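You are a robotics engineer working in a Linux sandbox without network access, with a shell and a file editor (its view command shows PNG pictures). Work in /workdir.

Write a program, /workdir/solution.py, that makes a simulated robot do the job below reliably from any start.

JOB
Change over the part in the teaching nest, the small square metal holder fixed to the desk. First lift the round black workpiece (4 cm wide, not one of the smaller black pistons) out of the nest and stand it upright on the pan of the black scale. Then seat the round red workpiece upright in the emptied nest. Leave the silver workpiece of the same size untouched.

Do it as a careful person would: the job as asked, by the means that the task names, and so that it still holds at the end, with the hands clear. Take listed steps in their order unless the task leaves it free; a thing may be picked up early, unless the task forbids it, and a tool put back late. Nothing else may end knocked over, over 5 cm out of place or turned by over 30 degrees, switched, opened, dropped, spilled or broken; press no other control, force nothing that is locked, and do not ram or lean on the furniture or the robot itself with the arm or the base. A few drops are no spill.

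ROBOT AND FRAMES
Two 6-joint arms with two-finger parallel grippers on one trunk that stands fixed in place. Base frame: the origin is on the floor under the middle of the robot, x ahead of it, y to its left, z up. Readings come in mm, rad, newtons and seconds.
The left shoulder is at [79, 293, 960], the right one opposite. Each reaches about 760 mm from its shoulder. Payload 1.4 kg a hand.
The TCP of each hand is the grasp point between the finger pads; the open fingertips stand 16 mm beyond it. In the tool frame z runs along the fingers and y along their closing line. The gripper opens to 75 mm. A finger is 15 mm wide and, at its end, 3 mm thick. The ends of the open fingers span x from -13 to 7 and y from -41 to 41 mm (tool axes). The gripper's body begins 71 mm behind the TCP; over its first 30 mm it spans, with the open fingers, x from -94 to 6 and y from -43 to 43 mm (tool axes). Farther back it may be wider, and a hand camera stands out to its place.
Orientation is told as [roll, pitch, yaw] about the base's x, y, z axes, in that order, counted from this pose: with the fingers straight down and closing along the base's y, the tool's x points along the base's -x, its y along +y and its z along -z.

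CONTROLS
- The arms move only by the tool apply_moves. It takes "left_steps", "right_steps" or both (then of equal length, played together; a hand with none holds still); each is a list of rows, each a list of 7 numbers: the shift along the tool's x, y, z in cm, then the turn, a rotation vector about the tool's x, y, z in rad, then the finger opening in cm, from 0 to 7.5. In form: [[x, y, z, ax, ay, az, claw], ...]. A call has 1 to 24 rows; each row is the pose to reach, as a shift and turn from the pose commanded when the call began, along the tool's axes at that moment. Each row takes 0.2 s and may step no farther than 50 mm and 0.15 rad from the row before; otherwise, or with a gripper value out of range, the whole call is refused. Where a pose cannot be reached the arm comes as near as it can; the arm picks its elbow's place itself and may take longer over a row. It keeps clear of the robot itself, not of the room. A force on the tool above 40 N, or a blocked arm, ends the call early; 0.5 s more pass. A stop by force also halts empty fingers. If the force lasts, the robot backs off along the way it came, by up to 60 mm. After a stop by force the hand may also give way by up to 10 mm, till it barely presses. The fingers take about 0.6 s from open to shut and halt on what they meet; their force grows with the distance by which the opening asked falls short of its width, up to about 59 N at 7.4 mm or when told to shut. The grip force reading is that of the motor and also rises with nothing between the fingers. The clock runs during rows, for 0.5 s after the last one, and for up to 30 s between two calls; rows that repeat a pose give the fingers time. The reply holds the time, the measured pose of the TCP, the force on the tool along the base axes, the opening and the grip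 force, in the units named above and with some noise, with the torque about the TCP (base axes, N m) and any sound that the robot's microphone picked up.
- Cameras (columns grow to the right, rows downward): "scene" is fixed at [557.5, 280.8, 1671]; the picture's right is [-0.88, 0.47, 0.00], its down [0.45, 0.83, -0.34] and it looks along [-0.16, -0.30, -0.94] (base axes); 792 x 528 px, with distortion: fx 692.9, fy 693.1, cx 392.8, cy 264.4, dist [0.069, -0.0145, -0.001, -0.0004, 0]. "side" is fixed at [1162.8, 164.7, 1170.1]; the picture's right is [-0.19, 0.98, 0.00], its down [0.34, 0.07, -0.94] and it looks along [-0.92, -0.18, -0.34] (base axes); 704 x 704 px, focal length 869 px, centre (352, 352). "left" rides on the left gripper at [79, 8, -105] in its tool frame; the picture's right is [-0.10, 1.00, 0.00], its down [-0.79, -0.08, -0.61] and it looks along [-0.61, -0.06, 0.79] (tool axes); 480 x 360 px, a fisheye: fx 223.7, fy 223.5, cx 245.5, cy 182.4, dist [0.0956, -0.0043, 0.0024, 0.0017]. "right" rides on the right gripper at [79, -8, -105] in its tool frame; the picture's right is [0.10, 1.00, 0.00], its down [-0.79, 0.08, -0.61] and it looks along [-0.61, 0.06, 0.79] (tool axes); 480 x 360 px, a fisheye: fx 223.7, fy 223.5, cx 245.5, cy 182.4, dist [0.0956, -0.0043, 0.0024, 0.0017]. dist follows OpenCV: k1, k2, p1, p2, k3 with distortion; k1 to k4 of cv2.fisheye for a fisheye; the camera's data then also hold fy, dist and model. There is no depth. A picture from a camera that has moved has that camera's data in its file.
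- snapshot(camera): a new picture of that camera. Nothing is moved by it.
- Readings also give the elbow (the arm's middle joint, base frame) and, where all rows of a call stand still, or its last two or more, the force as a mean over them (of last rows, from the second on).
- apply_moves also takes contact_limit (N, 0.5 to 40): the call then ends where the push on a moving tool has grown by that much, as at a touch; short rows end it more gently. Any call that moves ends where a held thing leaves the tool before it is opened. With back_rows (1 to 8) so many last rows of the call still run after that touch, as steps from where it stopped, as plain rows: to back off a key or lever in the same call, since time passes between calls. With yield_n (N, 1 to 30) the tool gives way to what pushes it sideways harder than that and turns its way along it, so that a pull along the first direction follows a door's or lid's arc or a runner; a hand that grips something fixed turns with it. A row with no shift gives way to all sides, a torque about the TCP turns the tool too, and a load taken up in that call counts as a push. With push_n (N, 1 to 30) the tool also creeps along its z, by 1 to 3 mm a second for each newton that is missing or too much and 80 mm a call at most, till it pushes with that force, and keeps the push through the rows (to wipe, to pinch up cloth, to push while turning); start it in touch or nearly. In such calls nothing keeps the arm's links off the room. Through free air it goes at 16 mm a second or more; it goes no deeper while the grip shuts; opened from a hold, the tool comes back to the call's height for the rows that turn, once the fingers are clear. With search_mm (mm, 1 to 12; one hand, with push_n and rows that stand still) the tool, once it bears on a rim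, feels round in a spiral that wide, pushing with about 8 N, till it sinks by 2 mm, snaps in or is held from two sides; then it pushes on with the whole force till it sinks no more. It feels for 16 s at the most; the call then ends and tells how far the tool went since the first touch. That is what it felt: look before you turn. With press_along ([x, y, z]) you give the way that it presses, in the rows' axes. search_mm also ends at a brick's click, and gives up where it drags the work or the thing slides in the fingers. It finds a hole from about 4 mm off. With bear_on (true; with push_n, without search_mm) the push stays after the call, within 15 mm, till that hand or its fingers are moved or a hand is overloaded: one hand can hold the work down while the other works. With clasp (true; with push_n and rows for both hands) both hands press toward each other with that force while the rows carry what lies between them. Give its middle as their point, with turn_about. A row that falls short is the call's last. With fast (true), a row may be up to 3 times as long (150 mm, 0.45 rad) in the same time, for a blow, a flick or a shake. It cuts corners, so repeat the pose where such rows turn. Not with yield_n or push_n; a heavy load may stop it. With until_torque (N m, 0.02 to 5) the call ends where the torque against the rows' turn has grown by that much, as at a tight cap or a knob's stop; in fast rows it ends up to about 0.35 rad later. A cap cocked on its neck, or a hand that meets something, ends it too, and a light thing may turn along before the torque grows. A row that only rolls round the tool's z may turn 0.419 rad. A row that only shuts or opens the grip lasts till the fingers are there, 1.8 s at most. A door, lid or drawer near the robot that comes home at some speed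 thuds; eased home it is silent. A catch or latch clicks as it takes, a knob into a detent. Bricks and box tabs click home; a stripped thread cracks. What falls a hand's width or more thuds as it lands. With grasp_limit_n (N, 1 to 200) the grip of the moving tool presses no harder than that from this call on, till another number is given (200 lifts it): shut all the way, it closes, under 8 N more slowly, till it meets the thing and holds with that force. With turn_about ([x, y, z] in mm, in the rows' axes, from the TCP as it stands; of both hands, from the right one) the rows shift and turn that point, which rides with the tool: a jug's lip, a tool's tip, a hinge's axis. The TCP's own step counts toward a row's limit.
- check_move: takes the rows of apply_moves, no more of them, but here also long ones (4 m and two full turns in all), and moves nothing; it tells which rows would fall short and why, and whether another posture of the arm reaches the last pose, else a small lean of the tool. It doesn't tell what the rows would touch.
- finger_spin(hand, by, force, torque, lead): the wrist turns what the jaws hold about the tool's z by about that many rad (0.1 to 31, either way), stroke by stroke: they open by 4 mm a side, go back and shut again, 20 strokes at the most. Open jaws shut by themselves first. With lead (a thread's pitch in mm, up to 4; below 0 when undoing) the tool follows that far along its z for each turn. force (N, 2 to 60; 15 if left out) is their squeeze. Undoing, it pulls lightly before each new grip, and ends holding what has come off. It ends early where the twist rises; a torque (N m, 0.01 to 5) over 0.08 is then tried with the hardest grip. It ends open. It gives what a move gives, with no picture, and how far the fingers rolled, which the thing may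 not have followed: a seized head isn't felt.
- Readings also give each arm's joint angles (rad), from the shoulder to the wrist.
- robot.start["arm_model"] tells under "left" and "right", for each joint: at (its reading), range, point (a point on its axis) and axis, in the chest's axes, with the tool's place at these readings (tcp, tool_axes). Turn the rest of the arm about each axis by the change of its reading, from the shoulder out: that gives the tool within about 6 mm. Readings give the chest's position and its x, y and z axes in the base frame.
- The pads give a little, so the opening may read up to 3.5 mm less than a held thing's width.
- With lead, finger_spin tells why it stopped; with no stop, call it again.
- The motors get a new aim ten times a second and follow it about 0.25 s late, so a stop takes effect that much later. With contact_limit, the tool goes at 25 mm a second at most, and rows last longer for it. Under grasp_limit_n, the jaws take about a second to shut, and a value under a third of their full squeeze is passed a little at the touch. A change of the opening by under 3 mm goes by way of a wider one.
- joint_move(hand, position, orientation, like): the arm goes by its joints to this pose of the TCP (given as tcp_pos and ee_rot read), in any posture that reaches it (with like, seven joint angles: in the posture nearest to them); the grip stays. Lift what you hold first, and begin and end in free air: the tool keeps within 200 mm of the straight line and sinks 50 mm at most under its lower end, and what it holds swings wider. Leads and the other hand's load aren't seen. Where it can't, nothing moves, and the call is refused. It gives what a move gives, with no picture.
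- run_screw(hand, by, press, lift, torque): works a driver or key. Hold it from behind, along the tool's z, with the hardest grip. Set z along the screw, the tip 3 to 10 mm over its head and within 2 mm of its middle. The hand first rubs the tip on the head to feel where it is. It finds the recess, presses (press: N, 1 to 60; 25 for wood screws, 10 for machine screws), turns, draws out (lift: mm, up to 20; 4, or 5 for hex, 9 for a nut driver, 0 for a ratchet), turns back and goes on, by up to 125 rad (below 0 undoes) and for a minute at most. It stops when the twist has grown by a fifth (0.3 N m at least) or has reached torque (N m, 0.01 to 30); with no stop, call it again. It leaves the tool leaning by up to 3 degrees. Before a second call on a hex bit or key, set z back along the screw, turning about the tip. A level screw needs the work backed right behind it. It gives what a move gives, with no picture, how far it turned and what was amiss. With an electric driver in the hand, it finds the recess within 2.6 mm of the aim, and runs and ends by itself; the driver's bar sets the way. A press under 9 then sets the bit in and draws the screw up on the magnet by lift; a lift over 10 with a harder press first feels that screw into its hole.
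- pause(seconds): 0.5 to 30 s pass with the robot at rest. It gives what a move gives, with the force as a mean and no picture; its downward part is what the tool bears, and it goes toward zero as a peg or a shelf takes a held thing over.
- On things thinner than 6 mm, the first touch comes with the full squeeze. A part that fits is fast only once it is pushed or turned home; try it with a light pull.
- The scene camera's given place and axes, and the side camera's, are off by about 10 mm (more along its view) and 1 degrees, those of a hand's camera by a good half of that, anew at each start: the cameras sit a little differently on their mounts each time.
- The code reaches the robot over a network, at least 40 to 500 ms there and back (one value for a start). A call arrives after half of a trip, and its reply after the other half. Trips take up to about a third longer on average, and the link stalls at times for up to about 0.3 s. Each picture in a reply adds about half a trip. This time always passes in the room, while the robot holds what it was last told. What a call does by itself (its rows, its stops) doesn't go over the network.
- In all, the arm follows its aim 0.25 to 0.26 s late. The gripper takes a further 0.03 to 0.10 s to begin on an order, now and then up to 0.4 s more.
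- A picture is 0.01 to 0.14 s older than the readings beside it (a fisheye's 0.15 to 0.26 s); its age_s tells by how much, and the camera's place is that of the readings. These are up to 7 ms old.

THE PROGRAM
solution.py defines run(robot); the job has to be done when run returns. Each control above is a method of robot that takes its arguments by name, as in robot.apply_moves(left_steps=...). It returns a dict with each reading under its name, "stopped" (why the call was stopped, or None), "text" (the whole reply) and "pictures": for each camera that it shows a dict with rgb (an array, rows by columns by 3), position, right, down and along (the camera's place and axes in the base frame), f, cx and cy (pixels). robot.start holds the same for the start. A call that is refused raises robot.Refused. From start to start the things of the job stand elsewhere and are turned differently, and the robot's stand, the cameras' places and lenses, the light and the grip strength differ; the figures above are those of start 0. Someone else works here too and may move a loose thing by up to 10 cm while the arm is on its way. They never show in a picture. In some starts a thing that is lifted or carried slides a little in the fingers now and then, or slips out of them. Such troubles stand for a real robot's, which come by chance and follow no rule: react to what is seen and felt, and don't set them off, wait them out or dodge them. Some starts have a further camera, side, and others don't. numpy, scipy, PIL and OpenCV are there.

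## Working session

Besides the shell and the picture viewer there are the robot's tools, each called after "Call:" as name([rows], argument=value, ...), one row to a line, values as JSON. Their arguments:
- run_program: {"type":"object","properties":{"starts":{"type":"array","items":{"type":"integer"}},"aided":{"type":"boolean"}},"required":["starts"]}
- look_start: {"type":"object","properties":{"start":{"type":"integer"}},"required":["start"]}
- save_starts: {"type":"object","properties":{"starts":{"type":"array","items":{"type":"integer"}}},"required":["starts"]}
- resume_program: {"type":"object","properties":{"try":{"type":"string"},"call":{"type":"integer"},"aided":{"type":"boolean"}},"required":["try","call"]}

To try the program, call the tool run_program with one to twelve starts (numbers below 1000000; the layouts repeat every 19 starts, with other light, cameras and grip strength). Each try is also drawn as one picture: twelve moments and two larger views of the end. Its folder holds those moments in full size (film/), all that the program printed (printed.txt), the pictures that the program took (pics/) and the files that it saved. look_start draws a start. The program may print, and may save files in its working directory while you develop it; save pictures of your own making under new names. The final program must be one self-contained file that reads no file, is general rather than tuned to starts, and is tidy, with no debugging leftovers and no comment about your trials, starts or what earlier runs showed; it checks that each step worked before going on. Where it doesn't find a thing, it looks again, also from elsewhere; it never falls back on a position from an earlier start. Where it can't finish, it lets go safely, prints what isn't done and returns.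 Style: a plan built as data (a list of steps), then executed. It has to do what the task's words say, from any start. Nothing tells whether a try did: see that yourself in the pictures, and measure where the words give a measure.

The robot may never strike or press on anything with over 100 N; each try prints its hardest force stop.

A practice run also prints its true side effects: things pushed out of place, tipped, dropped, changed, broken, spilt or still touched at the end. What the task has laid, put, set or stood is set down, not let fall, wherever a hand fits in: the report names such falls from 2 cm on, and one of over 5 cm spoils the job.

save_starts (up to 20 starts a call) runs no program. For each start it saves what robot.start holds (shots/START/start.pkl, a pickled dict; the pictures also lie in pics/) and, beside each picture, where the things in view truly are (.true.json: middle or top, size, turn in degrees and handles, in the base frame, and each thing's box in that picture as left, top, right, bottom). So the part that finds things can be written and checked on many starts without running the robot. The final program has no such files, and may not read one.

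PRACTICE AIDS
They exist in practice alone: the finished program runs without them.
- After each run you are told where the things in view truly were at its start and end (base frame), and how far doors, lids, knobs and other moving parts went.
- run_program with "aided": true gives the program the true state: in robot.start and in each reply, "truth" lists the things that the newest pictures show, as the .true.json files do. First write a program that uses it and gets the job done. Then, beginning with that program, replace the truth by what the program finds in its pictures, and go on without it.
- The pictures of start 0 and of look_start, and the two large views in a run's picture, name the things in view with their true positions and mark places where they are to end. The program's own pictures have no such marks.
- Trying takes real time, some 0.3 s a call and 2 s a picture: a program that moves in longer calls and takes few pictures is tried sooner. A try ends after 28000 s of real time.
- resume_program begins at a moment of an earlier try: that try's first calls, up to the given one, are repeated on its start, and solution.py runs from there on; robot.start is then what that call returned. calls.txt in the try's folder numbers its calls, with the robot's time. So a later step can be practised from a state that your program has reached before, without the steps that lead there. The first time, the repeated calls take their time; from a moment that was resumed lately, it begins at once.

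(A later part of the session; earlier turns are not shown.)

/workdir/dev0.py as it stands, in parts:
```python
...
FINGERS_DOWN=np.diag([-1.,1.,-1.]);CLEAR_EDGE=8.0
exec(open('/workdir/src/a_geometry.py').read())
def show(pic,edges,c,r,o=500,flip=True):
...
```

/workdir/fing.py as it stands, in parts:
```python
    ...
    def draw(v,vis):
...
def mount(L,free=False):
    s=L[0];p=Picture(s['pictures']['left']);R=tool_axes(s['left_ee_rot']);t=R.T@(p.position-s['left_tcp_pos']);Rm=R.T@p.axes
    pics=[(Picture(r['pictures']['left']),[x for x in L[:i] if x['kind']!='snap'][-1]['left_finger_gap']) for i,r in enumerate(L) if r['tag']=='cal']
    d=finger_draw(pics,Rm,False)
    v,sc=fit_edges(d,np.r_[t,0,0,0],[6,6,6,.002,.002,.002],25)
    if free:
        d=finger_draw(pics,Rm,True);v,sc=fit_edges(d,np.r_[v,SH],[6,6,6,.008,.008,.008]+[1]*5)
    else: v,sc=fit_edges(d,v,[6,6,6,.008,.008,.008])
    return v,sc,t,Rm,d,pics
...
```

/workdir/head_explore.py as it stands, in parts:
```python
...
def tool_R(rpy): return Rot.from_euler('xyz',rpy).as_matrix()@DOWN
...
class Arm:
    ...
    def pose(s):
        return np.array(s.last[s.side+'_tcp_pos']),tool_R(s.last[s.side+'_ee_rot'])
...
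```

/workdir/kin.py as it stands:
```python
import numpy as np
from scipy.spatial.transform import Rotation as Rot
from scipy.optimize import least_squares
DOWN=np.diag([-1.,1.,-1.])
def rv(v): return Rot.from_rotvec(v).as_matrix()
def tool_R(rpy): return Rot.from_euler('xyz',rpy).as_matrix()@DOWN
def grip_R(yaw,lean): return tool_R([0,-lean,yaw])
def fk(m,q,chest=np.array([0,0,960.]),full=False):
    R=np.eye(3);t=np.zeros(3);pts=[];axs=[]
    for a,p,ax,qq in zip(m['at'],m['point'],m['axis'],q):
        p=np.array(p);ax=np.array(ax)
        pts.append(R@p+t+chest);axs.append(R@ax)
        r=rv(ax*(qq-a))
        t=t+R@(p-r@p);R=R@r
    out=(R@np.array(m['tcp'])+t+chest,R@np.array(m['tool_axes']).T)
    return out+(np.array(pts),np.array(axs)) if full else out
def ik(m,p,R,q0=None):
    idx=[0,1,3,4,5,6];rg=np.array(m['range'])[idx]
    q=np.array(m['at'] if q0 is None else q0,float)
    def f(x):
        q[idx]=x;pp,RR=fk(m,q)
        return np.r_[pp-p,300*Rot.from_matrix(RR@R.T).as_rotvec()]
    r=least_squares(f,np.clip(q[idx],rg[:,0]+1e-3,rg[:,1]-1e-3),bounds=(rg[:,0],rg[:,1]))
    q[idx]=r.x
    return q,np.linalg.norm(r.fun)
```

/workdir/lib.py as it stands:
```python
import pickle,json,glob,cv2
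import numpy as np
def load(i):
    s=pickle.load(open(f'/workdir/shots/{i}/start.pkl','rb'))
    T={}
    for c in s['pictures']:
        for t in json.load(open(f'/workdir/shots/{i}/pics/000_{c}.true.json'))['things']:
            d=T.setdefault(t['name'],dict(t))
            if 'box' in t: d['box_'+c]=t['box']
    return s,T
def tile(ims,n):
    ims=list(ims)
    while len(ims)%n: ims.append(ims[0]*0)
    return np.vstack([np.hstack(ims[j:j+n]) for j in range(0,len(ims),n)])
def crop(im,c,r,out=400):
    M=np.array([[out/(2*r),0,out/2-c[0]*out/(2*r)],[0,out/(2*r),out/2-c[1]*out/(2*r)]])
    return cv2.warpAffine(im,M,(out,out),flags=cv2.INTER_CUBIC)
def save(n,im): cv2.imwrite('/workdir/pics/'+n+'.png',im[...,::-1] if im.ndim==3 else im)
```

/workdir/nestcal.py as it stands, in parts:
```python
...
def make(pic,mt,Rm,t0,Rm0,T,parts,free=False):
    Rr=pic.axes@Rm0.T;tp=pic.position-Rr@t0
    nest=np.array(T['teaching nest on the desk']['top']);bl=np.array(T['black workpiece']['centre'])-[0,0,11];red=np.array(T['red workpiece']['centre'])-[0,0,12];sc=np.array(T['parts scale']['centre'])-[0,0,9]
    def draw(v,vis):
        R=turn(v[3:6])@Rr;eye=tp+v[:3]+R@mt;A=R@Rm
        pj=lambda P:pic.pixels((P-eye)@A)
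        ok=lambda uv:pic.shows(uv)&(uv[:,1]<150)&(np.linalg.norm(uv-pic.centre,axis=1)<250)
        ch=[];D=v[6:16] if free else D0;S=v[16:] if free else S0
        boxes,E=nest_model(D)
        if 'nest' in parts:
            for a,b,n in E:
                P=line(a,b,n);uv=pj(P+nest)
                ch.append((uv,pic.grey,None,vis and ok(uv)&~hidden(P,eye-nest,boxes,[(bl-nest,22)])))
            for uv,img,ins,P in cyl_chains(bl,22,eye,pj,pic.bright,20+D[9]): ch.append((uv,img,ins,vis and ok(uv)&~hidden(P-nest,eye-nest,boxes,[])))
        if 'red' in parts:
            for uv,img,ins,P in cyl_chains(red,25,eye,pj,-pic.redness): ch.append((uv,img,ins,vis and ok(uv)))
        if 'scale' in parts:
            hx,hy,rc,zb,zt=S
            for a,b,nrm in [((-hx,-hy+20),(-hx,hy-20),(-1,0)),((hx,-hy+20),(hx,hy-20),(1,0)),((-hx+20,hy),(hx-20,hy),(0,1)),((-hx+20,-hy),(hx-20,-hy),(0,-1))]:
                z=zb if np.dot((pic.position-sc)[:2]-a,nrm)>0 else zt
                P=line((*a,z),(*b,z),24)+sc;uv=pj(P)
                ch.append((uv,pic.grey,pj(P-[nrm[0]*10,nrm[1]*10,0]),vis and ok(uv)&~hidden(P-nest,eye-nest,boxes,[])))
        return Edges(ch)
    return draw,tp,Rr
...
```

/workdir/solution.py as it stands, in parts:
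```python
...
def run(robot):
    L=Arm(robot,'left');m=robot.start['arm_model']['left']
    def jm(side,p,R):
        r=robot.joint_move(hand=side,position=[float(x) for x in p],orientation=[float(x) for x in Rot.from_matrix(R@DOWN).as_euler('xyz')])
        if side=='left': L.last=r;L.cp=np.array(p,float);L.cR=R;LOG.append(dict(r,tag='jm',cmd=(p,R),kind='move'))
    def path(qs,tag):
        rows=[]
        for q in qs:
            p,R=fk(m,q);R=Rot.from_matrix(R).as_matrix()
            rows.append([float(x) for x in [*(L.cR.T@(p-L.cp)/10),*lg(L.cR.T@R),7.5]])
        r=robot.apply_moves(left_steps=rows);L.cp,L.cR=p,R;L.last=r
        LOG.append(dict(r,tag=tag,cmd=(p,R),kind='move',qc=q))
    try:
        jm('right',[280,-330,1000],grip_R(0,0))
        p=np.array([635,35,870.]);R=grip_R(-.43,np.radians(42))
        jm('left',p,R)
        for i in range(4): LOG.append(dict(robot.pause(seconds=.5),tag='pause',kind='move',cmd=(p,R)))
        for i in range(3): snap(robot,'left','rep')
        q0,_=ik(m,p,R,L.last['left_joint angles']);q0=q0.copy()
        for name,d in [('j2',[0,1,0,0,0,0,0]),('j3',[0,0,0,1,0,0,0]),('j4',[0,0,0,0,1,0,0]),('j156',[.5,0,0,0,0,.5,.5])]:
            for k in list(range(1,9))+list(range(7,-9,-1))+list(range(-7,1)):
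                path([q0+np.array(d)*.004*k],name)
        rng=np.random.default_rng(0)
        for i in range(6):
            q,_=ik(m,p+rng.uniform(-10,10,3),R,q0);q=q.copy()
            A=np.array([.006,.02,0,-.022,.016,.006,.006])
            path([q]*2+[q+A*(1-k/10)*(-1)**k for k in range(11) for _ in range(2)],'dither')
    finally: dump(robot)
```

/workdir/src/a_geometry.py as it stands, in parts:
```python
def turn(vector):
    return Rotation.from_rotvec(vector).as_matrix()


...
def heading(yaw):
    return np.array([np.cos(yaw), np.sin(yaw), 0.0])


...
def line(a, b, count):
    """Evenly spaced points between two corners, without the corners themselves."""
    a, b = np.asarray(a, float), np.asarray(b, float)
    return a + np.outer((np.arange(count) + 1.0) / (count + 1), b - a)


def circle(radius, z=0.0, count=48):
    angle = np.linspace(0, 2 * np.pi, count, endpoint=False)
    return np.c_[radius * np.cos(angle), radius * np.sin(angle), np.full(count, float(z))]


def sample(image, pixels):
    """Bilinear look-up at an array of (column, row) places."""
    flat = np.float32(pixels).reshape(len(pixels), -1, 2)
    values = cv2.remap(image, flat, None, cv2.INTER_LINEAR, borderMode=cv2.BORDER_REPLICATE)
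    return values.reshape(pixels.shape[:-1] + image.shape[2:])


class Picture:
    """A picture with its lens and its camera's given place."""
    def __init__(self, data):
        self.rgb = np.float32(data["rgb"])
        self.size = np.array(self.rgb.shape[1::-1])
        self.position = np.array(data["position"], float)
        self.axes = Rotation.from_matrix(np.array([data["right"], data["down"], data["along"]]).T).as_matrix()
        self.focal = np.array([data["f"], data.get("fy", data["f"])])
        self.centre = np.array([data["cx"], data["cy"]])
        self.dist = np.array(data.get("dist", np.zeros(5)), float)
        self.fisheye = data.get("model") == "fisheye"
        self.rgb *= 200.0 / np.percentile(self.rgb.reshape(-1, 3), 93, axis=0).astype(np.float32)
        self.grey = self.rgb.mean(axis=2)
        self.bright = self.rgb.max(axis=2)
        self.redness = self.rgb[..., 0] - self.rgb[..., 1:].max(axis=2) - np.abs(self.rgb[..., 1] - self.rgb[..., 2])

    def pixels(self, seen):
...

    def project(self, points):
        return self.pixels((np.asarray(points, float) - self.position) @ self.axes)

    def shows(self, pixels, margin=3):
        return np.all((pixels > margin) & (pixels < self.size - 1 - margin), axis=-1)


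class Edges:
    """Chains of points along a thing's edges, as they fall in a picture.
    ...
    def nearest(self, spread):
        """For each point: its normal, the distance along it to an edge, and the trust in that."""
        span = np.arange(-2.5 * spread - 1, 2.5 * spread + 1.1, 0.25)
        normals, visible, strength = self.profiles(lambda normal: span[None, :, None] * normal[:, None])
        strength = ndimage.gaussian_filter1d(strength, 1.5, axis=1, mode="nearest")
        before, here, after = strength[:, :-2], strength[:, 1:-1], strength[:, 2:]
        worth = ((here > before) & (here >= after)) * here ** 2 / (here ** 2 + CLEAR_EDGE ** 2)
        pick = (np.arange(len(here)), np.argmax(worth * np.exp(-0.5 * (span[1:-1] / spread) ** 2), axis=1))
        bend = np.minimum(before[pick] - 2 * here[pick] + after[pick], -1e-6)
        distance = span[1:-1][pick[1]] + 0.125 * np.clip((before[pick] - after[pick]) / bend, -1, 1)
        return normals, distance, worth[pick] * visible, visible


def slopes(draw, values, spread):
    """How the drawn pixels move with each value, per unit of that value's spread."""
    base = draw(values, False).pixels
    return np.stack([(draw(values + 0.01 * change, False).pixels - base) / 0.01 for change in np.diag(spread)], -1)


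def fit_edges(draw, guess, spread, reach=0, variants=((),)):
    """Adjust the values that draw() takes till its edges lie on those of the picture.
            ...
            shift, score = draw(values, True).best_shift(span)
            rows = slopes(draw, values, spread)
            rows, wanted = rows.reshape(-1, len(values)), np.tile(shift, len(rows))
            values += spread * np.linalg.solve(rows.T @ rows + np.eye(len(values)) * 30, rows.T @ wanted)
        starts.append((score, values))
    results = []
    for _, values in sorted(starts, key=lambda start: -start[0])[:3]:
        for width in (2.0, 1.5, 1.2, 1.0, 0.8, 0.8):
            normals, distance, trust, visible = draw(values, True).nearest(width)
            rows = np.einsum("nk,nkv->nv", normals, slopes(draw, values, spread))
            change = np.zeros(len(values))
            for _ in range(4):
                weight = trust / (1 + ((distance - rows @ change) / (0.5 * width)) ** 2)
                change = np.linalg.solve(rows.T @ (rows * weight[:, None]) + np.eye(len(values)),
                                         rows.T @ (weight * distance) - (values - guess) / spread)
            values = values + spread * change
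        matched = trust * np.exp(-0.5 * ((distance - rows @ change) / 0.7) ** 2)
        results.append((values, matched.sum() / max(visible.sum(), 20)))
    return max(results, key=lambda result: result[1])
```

```bash
cd /workdir; python3 - <<'E'
from lib import *
from cam import *
import importlib.util
print(importlib.util.find_spec('matplotlib'))
W=1500;H=150;rows=[]
for st in (3,15):
    L=pickle.load(open(f'runs/005_start{st}/log.pkl','rb'));m=L[0]['arm_model']['left']
    rs=[r for r in L if 'qc' in r and r['tag']!='dither'];q0=rs[-1]['qc']
    Q=np.array([ik(m,np.array(r['left_tcp_pos']),tool_R(r['left_ee_rot']),r['left_joint angles'])[0].copy() for r in rs])-q0;C=np.array([r['qc'] for r in rs])-q0
    Z=np.array([r['left_tcp_pos'][2] for r in rs])-870;ZC=np.array([r['cmd'][0][2] for r in rs])-870
    for name,a,b in [(f'q{j}',Q[:,j]*1800,C[:,j]*1800) for j in(1,3,4)]+[('z',Z*3.3,ZC*3.3)]:
        im=np.full((H,W,3),255,np.uint8);im[H//2]=200;im[0]=0
        for y,c in((b,(255,0,0)),(a,(0,0,255))):
            pts=np.int32(np.c_[np.arange(len(y))*11.5+10,H/2-y]);cv2.polylines(im,[pts],False,c,1,cv2.LINE_AA)
            for p in pts: cv2.circle(im,tuple(p),2,c,-1)
        cv2.putText(im,f'{st} {name}',(5,H-10),0,.6,(0,0,0));rows.append(im)
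save('a',np.vstack(rows))
E
```

```text
None
```

View /workdir/pics/a.png

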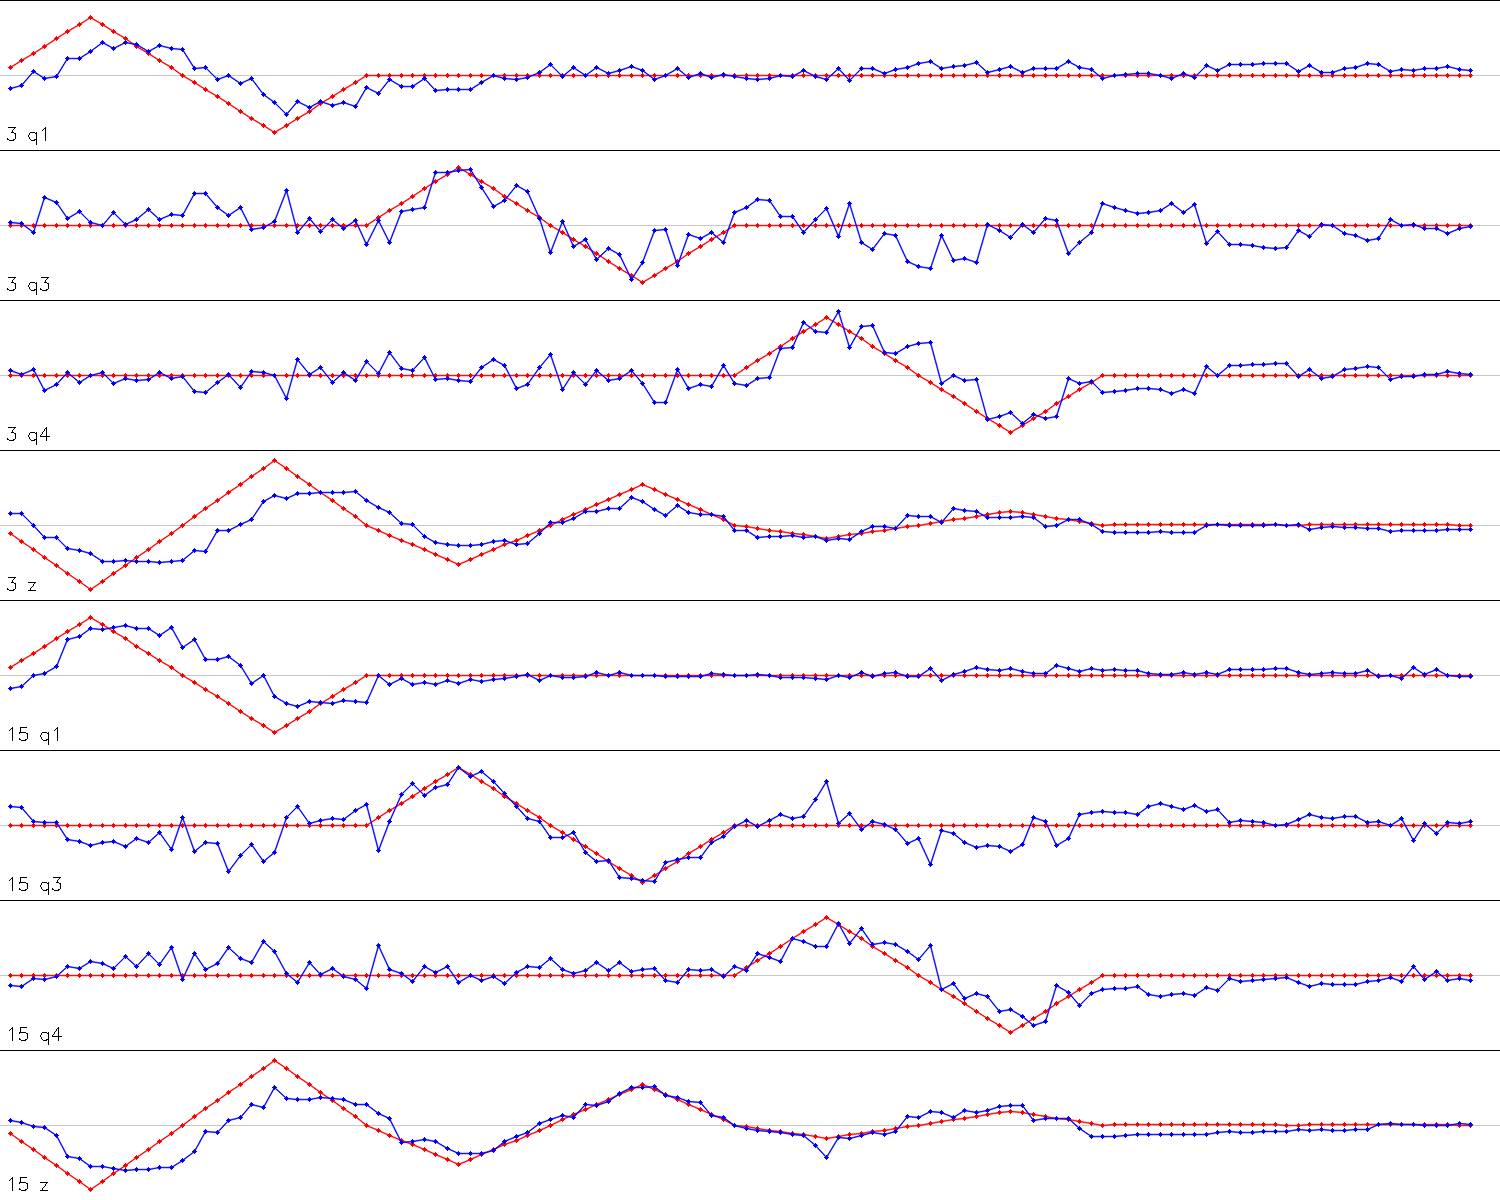

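```bash
cd /workdir; cat > src/0_head.py <<'E'
"""Change over the part in the teaching nest: black workpiece to the scale, red one into the nest.

The fixed camera says roughly where things are. Each hand then steers by its own camera: the outline
of the fingers gives the camera's mount, and the outlines of the things give the hand's true pose.
Lengths are in mm and angles in rad, in the base frame unless told otherwise.
"""
import cv2
import numpy as np
from scipy import ndimage
from scipy.spatial.transform import Rotation

UP = np.array([0.0, 0.0, 1.0])
FINGERS_DOWN = np.diag([-1.0, 1.0, -1.0])
TIP = np.array([7.0, 0.0, 16.0])  # between the fingers' lowest corners, in the tool frame
DESK = 750.0                      # nominal height; the hand cameras measure against it
RADIUS = 20.0                     # of the workpieces
CLEAR_EDGE = 8.0                  # step in grey levels at which an edge is half trusted
MAP_STEP = 2.0
MAP = np.stack(np.meshgrid(np.arange(220, 960, MAP_STEP), np.arange(-520, 540, MAP_STEP), indexing="ij"), -1)


class Trouble(Exception):
    """A step did not come out as it should."""


# ---------------------------------------------------------------- geometry and edge fitting

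E
python3 - <<'E'
s=open('/workdir/src/a_geometry.py').read()
s=s.replace('''def circle(radius, z=0.0, count=48):
    angle = np.linspace(0, 2 * np.pi, count, endpoint=False)
''','''def arc(radius, z, begin=0.0, end=2 * np.pi, count=24):
    angle = np.linspace(begin, end, count)
''')
s=s.replace('''    def project(self, points):
        return self.pixels((np.asarray(points, float) - self.position) @ self.axes)

    def shows(self, pixels, margin=3):
        return np.all((pixels > margin) & (pixels < self.size - 1 - margin), axis=-1)
''','''
class View:
    """A picture as taken from a certain pose, with the pixels that the hand leaves free."""

    def __init__(self, picture, eye=None, axes=None, free=None):
        self.picture = picture
        self.eye = picture.position if eye is None else eye
        self.axes = picture.axes if axes is None else axes
        self.free = free

    def project(self, points):
        return self.picture.pixels((np.asarray(points, float) - self.eye) @ self.axes)

    def shows(self, pixels):
        inside = np.all((pixels > 3) & (pixels < self.picture.size - 4), axis=-1)
        return inside if self.free is None else inside & (sample(self.free, pixels) > 0.5)

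    def from_above(self, image, z):
        """The image as a map of the level plane at this height, and which cells of it are seen."""
        pixels = self.project(np.dstack([MAP, np.full(MAP.shape[:2], z)]))
        return sample(image, pixels), self.shows(pixels)
''')
s=s.replace('''        return normals, distance, worth[pick] * visible, visible
''','''        return normals, distance, worth[pick] * visible, visible

    def agreement(self):
        """The share of the visible points that lie on an edge of the picture."""
        _, distance, trust, visible = self.nearest(0.8)
        return np.sum(trust * np.exp(-0.5 * (distance / 0.8) ** 2)) / max(visible.sum(), 20)
''')
s=s.replace('''        matched = trust * np.exp(-0.5 * ((distance - rows @ change) / 0.7) ** 2)
        results.append((values, matched.sum() / max(visible.sum(), 20)))
''','''        results.append((values, draw(values, True).agreement()))
''').replace('normals, distance, trust, visible = draw','normals, distance, trust, _ = draw')
s=s.replace('''    return np.stack([(draw(values + 0.01 * change, False).pixels - base) / 0.01 for change in np.diag(spread)], -1)
''','''    return np.stack([(draw(values + 0.01 * change, False).pixels - base) / 0.01 if change.any() else 0 * base
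                     for change in np.diag(spread)], -1)
''').replace('(values - guess) / spread)','(values - guess) / (spread + 1e-12))')
open('/workdir/src/a_geometry.py','w').write(s)
E
cat > src/b_things.py <<'E'


# ---------------------------------------------------------------- the things and their outlines

class Thing:
    """A rigid thing. Its place is a short list of values, which frame() turns into origin and axes."""

    name = ""
    base = DESK
    place = None

    def frame(self, place=None):
        x, y, yaw = self.place if place is None else place
        return np.array([x, y, self.base]), turn(yaw * UP)

    def local(self, points):
        origin, axes = self.frame()
        return (points - origin) @ axes


def behind_boxes(points, eye, boxes):
    hidden = np.zeros(len(points), bool)
    ray = eye - points + 1e-9
    for low, high in boxes:
        a, b = (np.add(low, 0.3) - points) / ray, (np.subtract(high, 0.3) - points) / ray
        hidden |= np.maximum(np.minimum(a, b).max(axis=1), 0) < np.minimum(np.maximum(a, b).min(axis=1), 1)
    return hidden


class Nest(Thing):
    """A tray on a post and a foot plate. The origin is the middle of its floor; it is open toward -x."""

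    name = "nest"
    base = DESK + 38.0
    WALL = 11.5
    TRAY = (28.0, 29.5, 25.6, -8.6)   # half length, half width, half inner width, underside
    PLATE = (28.5, 40.0, -38.0, -34.5)  # half length, half width, underside, top

    def outline(self, eye, picture):
        """Chains of (points, image, a point on the side where the image is darker or None)."""
        x, y, inner, under = self.TRAY
        px, py, foot, top = self.PLATE
        h, dark, light = self.WALL, picture.grey, picture.darkness
        aslant = eye[2] < 1.2 * np.hypot(eye[0], eye[1])  # from above the metal may glare
        edges = [((-x, -y, under), (-x, y, under), 20, light, (-x, 0, -4)),
                 ((-x, -inner, 0), (-x, inner, 0), 20, light, (-x, 0, -4)),
                 ((x, -y, h), (x, y, h), 8, dark, None)]
        for s in (-1, 1):
            edges += [((-x, s * y, under), (x, s * y, under), 10, dark, None),
                      ((-x, s * y, h), (x, s * y, h), 10, dark, None),
                      ((-x, s * inner, h), (inner, s * inner, h), 10, dark, None),
                      ((-x, s * y, under), (-x, s * y, h), 6, dark, None),
                      ((x, s * y, under), (x, s * y, h), 6, dark, None),
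                      ((-x, s * inner, 0), (-x, s * inner, h), 5, light, (-x, s * y, h / 2))]
            z = foot if s * eye[0] > px else top
            edges.append(((s * px, -py, z), (s * px, py, z), 26, dark, (0, 0, top)))
            z = foot if s * eye[1] > py else top
            edges.append(((-px, s * py, z), (px, s * py, z), 18, dark, (0, 0, top)))
        return [(line(a, b, count), image, inside if aslant else None) for a, b, count, image, inside in edges]

    def hides(self, points, eye, own):
        x, y, inner, under = self.TRAY
        return behind_boxes(points, eye, [((-x, -y, under), (x, y, 0)), ((inner, -y, -1), (x, y, self.WALL)),
                                          ((-x, inner, -1), (x, y, self.WALL)), ((-x, -y, -1), (x, -inner, self.WALL)),
                                          ((-12, -12, -38), (12, 12, under))])

    def bears(self, point):
        return np.abs(self.local(point)[:2]).max() < 28


class Scale(Thing):
    """A flat black slab. The origin is on the desk under its middle; the display is toward -x."""

    name = "scale"
    HALF = np.array([109.7, 85.3])
    HEIGHT = 18.0
    PAN = np.array([18.0, 0.0, HEIGHT])
    PAN_HALF = 70.0

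    def outline(self, eye, picture):
        chains = []
        for out in np.array([(1, 0), (-1, 0), (0, 1), (0, -1)]):
            middle, along = out * self.HALF, out[::-1] * (self.HALF - 20)
            z = 2.5 if (eye[:2] - middle) @ out > 0 else 16.5
            chains.append((line((*(middle - along), z), (*(middle + along), z), 28), picture.grey, (0, 0, 16.5)))
        return chains

    def hides(self, points, eye, own):
        return behind_boxes(points, eye, [] if own else [((*-self.HALF, 0), (*self.HALF, self.HEIGHT))])

    def bears(self, point):
        return np.all(np.abs(self.local(point)[:2]) < self.HALF)

    def pan(self):
        origin, axes = self.frame()
        return origin + axes @ self.PAN


class Piece(Thing):
    """A round workpiece. Its place is its middle and the x and y of the turn that tilts it."""

    def __init__(self, colour, height):
        self.name, self.colour, self.height = colour + " workpiece", colour, height

    def frame(self, place=None):
        place = self.place if place is None else place
        return np.array(place[:3]), turn([place[3], place[4], 0.0])

    def put(self, middle, axis):
        side = np.cross(UP, axis)
        angle = np.arctan2(np.linalg.norm(side), axis[2])
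        self.place = np.r_[middle, side[:2] * angle / (np.linalg.norm(side) + 1e-9)]

    def tilt(self):
        return np.hypot(*self.place[3:])

    def lowest(self):
        return self.place[2] - self.height / 2 * abs(np.cos(self.tilt())) - RADIUS * abs(np.sin(self.tilt()))

    def image(self, picture):
        """The picture's channel in which this piece is darker than what is around it."""
        return picture.unredness if self.colour == "red" else picture.bright

    def outline(self, eye, picture):
        half, r = self.height / 2 - 0.3, RADIUS - 0.3
        toward = np.arctan2(eye[1], eye[0])
        wide = np.arccos(min(0.98, RADIUS / (np.hypot(eye[0], eye[1]) + 1e-9)))
        near, far = (toward - wide, toward + wide), (toward + wide, toward - wide + 2 * np.pi)
        chains = [arc(r, s * half, *(far if s * eye[2] > half else near)) for s in (-1, 1)]
        chains += [line(RADIUS * heading(a) - half * UP, RADIUS * heading(a) + half * UP, 10) for a in near]
        return [(points, self.image(picture), (0, 0, 0)) for points in chains]

    def hides(self, points, eye, own):
        if own:
            return np.zeros(len(points), bool)
        ray = (eye - points) / np.linalg.norm(eye - points, axis=1, keepdims=True)
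        way = points + np.arange(0, 200, 2.0)[:, None, None] * ray
        return np.any((np.hypot(way[..., 0], way[..., 1]) < RADIUS + 1.5)
                      & (np.abs(way[..., 2]) < self.height / 2 + 1.5), axis=0)


def draw_things(view, places, blockers=None):
    """The edges of things at the given places. With blockers, hidden points are marked so."""
    chains = []
    for thing, place in places.items():
        origin, axes = thing.frame(place)
        outline = thing.outline((view.eye - origin) @ axes, view.picture)
        points = origin + np.vstack([chain[0] for chain in outline]) @ axes.T
        pixels = view.project(points)
        if blockers is None:
            chains.append((pixels, None, None, None))
            continue
        visible = view.shows(pixels)
        for other in {*places, *blockers}:
            at, turned = other.frame(places.get(other))
            visible &= ~other.hides((points - at) @ turned, (view.eye - at) @ turned, other is thing)
        ends = np.cumsum([len(chain[0]) for chain in outline])[:-1]
        for (_, image, inside), part, seen in zip(outline, np.split(pixels, ends), np.split(visible, ends)):
            long_enough = np.linalg.norm(np.diff(part, axis=0), axis=1).sum() > 0.25 * len(part)
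            chains.append((part, image, None if inside is None else view.project(origin + axes @ inside),
                           seen & long_enough))
    return Edges(chains)


def fit_thing(view, thing, guess, spread, blockers=(), reach=0, variants=((),)):
    return fit_edges(lambda place, full: draw_things(view, {thing: place}, blockers if full else None),
                     guess, spread, reach, variants)


# ---------------------------------------------------------------- searching a whole picture

def slope_field(view, image, z, soft=CLEAR_EDGE):
    """Map of the way the image brightens, as complex numbers x + iy of size up to 1."""
    plan, seen = view.from_above(image, z)
    slope = 2 * (ndimage.gaussian_filter(plan, 0.8, order=(1, 0)) + 1j * ndimage.gaussian_filter(plan, 0.8, order=(0, 1)))
    return slope / (np.abs(slope) + soft) * seen


def match(field, points, ways):
    """For each cell: how well the field around it points the given ways at the given points."""
    half = int(np.abs(points).max() / MAP_STEP) + 2
    kernel = np.zeros((2 * half + 1, 2 * half + 1), complex)
    np.add.at(kernel, tuple(np.int32(np.round([points.real / MAP_STEP, points.imag / MAP_STEP])) + half), ways)
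    return sum(cv2.filter2D(np.float32(part(field)), -1, np.float32(part(kernel)), borderType=cv2.BORDER_CONSTANT)
               for part in (np.real, np.imag)) / len(points)


def peaks(score, count):
    cells = np.argwhere((score == ndimage.maximum_filter(score, 15)) & (score > 0.05))
    return [MAP[tuple(cell)] for cell in sorted(cells, key=lambda cell: -score[tuple(cell)])[:count]]


def patch(view, image, origin, axes, xs, ys, z):
    points = np.stack(np.meshgrid(np.linspace(*xs, 12), np.linspace(*ys, 12), [z]), -1).reshape(-1, 3)
    return sample(image, view.project(origin + points @ axes.T))


def seek_scale(view, scale):
    """The place of the dark slab of the scale's size with a green display, or None."""
    picture, (x, y) = view.picture, scale.HALF
    field = slope_field(view, picture.grey, DESK + scale.HEIGHT)
    field = ndimage.gaussian_filter(field, 1.0)
    run = np.linspace(-0.8, 0.8, 40)
    points = np.r_[x + 1j * y * run, -x + 1j * y * run, x * run + 1j * y, x * run - 1j * y]
    ways = np.repeat([1, -1, 1j, -1j], len(run))
    yaws = np.radians(np.arange(-90, 90, 3))
    scores = np.array([match(field, points * np.exp(1j * yaw), ways * np.exp(1j * yaw)) for yaw in yaws])
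    green = picture.rgb[..., 1] - picture.rgb[..., ::2].mean(axis=2)
    found = []
    for spot in peaks(scores.max(axis=0), 5):
        cell = np.int32(np.round((spot - MAP[0, 0]) / MAP_STEP))
        place, score = fit_thing(view, scale, [*spot, yaws[scores[:, cell[0], cell[1]].argmax()]], [5, 5, 0.05])
        frame = scale.frame(place)
        if np.percentile(patch(view, picture.grey, *frame, (-100, 100), (-75, 75), scale.HEIGHT), 30) > 80:
            continue
        near, far = (np.median(patch(view, green, *frame, xs, (-25, 25), scale.HEIGHT)) for xs in ((-95, -78), (78, 95)))
        place[2] += np.pi * (far > near)
        found.append((scores[:, cell[0], cell[1]].max(), abs(near - far), place))
    found = [entry for entry in found if entry[0] > 0.35 and entry[1] > 3]
    return max(found, key=lambda entry: entry[0])[2] if found else None


def looks_like(view, piece, place):
    """Whether the picture has the piece's colour at that place."""
    colours = [patch(view, image, place[:3], np.eye(3), (-9, 9), (-9, 9), 0)
               for image in (view.picture.unredness, view.picture.bright)]
    unred, bright = (np.percentile(values, 80) for values in colours)
    return unred < -25 if piece.colour == "red" else bright < 125 and unred > -15


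def seek_piece(view, piece, floor, blockers=()):
    """Places where the piece may stand upright at this height, each with its score; best first."""
    ring = np.exp(1j * np.linspace(0, 2 * np.pi, 64, endpoint=False))
    field = slope_field(view, piece.image(view.picture), floor + 0.75 * piece.height)
    found = []
    for spot in peaks(ndimage.gaussian_filter(match(field, (RADIUS + 1) * ring, ring), 1.0), 8):
        place, score = fit_thing(view, piece, [*spot, floor + piece.height / 2, 0, 0], [8, 8, 0, 0, 0], blockers, 5)
        if looks_like(view, piece, place):
            found.append((place, score))
    return sorted(found, key=lambda entry: -entry[1])


def seek_nest(view, nest, black):
    """The places of the nest and of the black piece in it, or None."""
    found = []
    for black.place, round_score in seek_piece(view, black, nest.base)[:3]:
        turns = [((2, yaw),) for yaw in np.radians(np.arange(-40, 41, 10))]
        place, score = fit_thing(view, nest, [*black.place[:2], 0], [6, 6, 0.5], [black], 6, turns)
        found.append((round_score, score, place, black.place))
    black.place = None
    found = [entry for entry in found if entry[0] > 0.45 and entry[1] > 0.3]
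    return max(found, key=lambda entry: entry[0] + entry[1])[2:] if found else None
E
python3 - <<'E'
s=open('/workdir/src/a_geometry.py').read()
s=s.replace('''        self.redness = self.rgb[..., 0] - self.rgb[..., 1:].max(axis=2) - np.abs(self.rgb[..., 1] - self.rgb[..., 2])
''','''        self.darkness = -self.grey
        red, green, blue = np.moveaxis(self.rgb, 2, 0)
        self.unredness = np.maximum(green, blue) + np.abs(green - blue) - red
        self.unredness = np.minimum(self.unredness, 0)
''')
open('/workdir/src/a_geometry.py','w').write(s)
E
cat > dev.py <<'E'
from lib import *
import glob as _g
exec(compile(''.join(open(f).read() for f in sorted(_g.glob('/workdir/src/*.py'))),'/workdir/clean.py','exec'))
open('/workdir/clean.py','w').write(''.join(open(f).read() for f in sorted(_g.glob('/workdir/src/*.py'))))
np.set_printoptions(precision=2,suppress=True,linewidth=190)
def show(pic,edges,c,r,o=500,flip=True):
    im=crop(np.uint8(np.clip(pic.rgb/220,0,1)**.7*255),c,r,o).copy()
    for px,_,_,vis in edges.chains:
        for p in px[np.broadcast_to(vis,len(px))]: cv2.circle(im,tuple(np.int32(((p-c)*o/2/r+o/2)*8)),8,(0,255,0),-1,cv2.LINE_AA,3)
    return im[::-1,::-1].copy() if flip else im
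E
cat > t_scene.py <<'E'
from dev import *
import sys,time
for i in (map(int,sys.argv[1:]) if sys.argv[1:] else range(20)):
    s,T=load(i);t=time.time();v=View(Picture(s['pictures']['scene']))
    sc=Scale();n=Nest();b=Piece('black',22.5);r=Piece('red',25.)
    a=seek_scale(v,sc);bs=seek_piece(v,b,n.base);c=seek_nest(v,n,b);d=seek_piece(v,r,DESK)
    tn=T['teaching nest on the desk']['top']
    if c: b.place=c[1];ns=draw_things(v,{n:c[0]},[b]).agreement()
    print(i,'scale',None if a is None else np.round(a-[*T['parts scale']['centre'][:2],0],2),'nest',c and (np.round(c[0]-[*tn[:2],0],2),np.round(c[1][:2]-T['black workpiece']['centre'][:2],1),round(float(ns),2)),np.array([x[1] for x in bs[:2]]),'red',d and np.round(d[0][0][:2]-T['red workpiece']['centre'][:2]),np.array([x[1] for x in d[:2]]),round(time.time()-t,1))
E
python3 t_scene.py | sed 's/array//g; s/  */ /g'
```

```text
0 scale [ 4.62 -1.2 -0. ] nest (([ 4.41, 4.23, -0. ]), ([3.9, 4.3]), 0.81) [0.68 0.46] red [1. 7.] [0.77 0.17] 2.1
1 scale [-6.73 7.53 0.01] nest (([-8.44, 5.75, -0.01]), ([-6.5, 4.9]), 0.77) [0.83 0.49] red [-6. 5.] [0.62] 1.8
2 scale [-21.93 -0.46 -0.01] nest (([-25.84, 0.47, -0.02]), ([-19.3, -0.1]), 0.69) [0.82 0.41] red [-22. 2.] [0.92] 1.9
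3 scale [-0.01 -3.14 0.05] nest (([-3.59, -3.35, 0.02]), ([-3.8, -3.9]), 0.72) [0.89 0.4 ] red [-4. -9.] [0.53 0.29] 1.8
4 scale [-16.19 -18.95 -0.01] nest (([-14.84, -18.03, 0.01]), ([-15.4, -19.2]), 0.65) [0.85 0.43] red [-15. -18.] [0.68 0.23] 1.8
5 scale [-4.02 23.99 -0. ] nest (([-3.61, 20.01, -0. ]), ([-2.7, 19. ]), 0.66) [0.79 0.55] red [-2. 19.] [0.66 0.18] 1.8
6 scale [-10.23 -15.09 -0. ] nest (([-11.78, -19.58, 0.01]), ([ -9.4, -17.6]), 0.61) [0.89 0.33] red [ -8. -20.] [0.72 0.31] 1.8
7 scale [ 7.97 -14.61 -0.01] nest (([ 7.68, -12.54, 0.04]), ([ 8.2, -14.1]), 0.62) [0.83 0.38] red [ 7. -12.] [0.6 0.3] 1.7
8 scale [-13.83 7.57 0.01] nest (([-13.74, 7.01, 0.02]), ([-14.4, 5.8]), 0.67) [0.81 0.51] red [-15. 1.] [0.66 0.26] 1.7
9 scale [ 8.62 9.94 -0. ] nest (([10.96, 9.51, -0.01]), ([8.9, 8.2]), 0.84) [0.98 0.48] red [ 8. 10.] [0.82 0.31] 1.6
10 scale [ 7.71 14.8 -0.01] nest (([ 9.14, 15.39, -0.01]), ([ 8.2, 14.8]), 0.74) [0.95 0.47] red [ 8. 16.] [0.81 0.32] 1.7
11 scale [11.16 6.86 -0. ] nest (([ 7.53, -4.19, 0.01]), ([9. , 7.3]), 0.76) [0.74 0.38] red [13. 4.] [0.57 0.31] 1.7
12 scale [-9.68 -0.32 0.02] nest (([-13.17, -2.63, 0.02]), ([-10.7, -3.8]), 0.76) [0.84 0.47] red [-8. -9.] [0.57] 1.6
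13 scale [-13.79 9.47 -0. ] nest (([-14.22, 6.74, -0.01]), ([-11.9, 5.8]), 0.72) [0.9 0.45] red [-14. 4.] [0.63 0.17] 1.6
14 scale [-4.12 2.22 0.01] nest (([-4.68, -0.2 , 0.01]), ([-5. , 1.1]), 0.77) [0.99 0.44] red [-4. -0.] [0.61 0.38] 1.7
15 scale [-26.45 6.43 -0. ] nest (([-25.05, 5.56, 0.01]), ([-24.2, 4.8]), 0.62) [0.77 0.4 ] red [-16. 5.] [0.73 0.26] 1.7
16 scale [-1.95 -1.67 -0.02] nest (([ 1.38, -6.14, -0. ]), ([ 2.1, -6.5]), 0.64) [0.94 0.41] red [ 5. -6.] [0.76 0.37] 1.7
17 scale [ 7.02 -16.95 -0.01] nest (([ 3.41, -15.7 , 0.01]), ([ 5.8, -14.5]), 0.8) [0.87 0.36] red [ 5. -13.] [0.84 0.24] 1.7
18 scale [ 9.94 13.88 -0.01] nest (([12.05, 10.67, -0.01]), ([ 9.9, 11.6]), 0.74) [0.98 0.36] red [11. 12.] [0.72 0.53] 1.7
19 scale [-10.69 6.51 0. ] nest (([-10.83, 4.32, 0. ]), ([-11.1, 4.9]), 0.74) [0.99 0.38] red [-13. 5.] [0.78] 1.7
```

```bash
cd /workdir; python3 - <<'E'
from dev import *
ims=[];im2=[]
for i in (3,11,12,18):
    s,T=load(i);v=View(Picture(s['pictures']['scene']));r=Piece('red',25.)
    d=seek_piece(v,r,DESK)
    for p,sc in d[:1+(i==18)]:
        e=draw_things(v,{r:p},[]);c=v.project(p[:3])
        ims.append(show(v.picture,e,c,25,280,False));im2.append(np.dstack([crop(np.uint8(np.clip(-v.picture.unredness*2,0,255)),c,25,280)]*3))
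save('a',tile(ims+im2,5))
E
```

```text
(no output)
```

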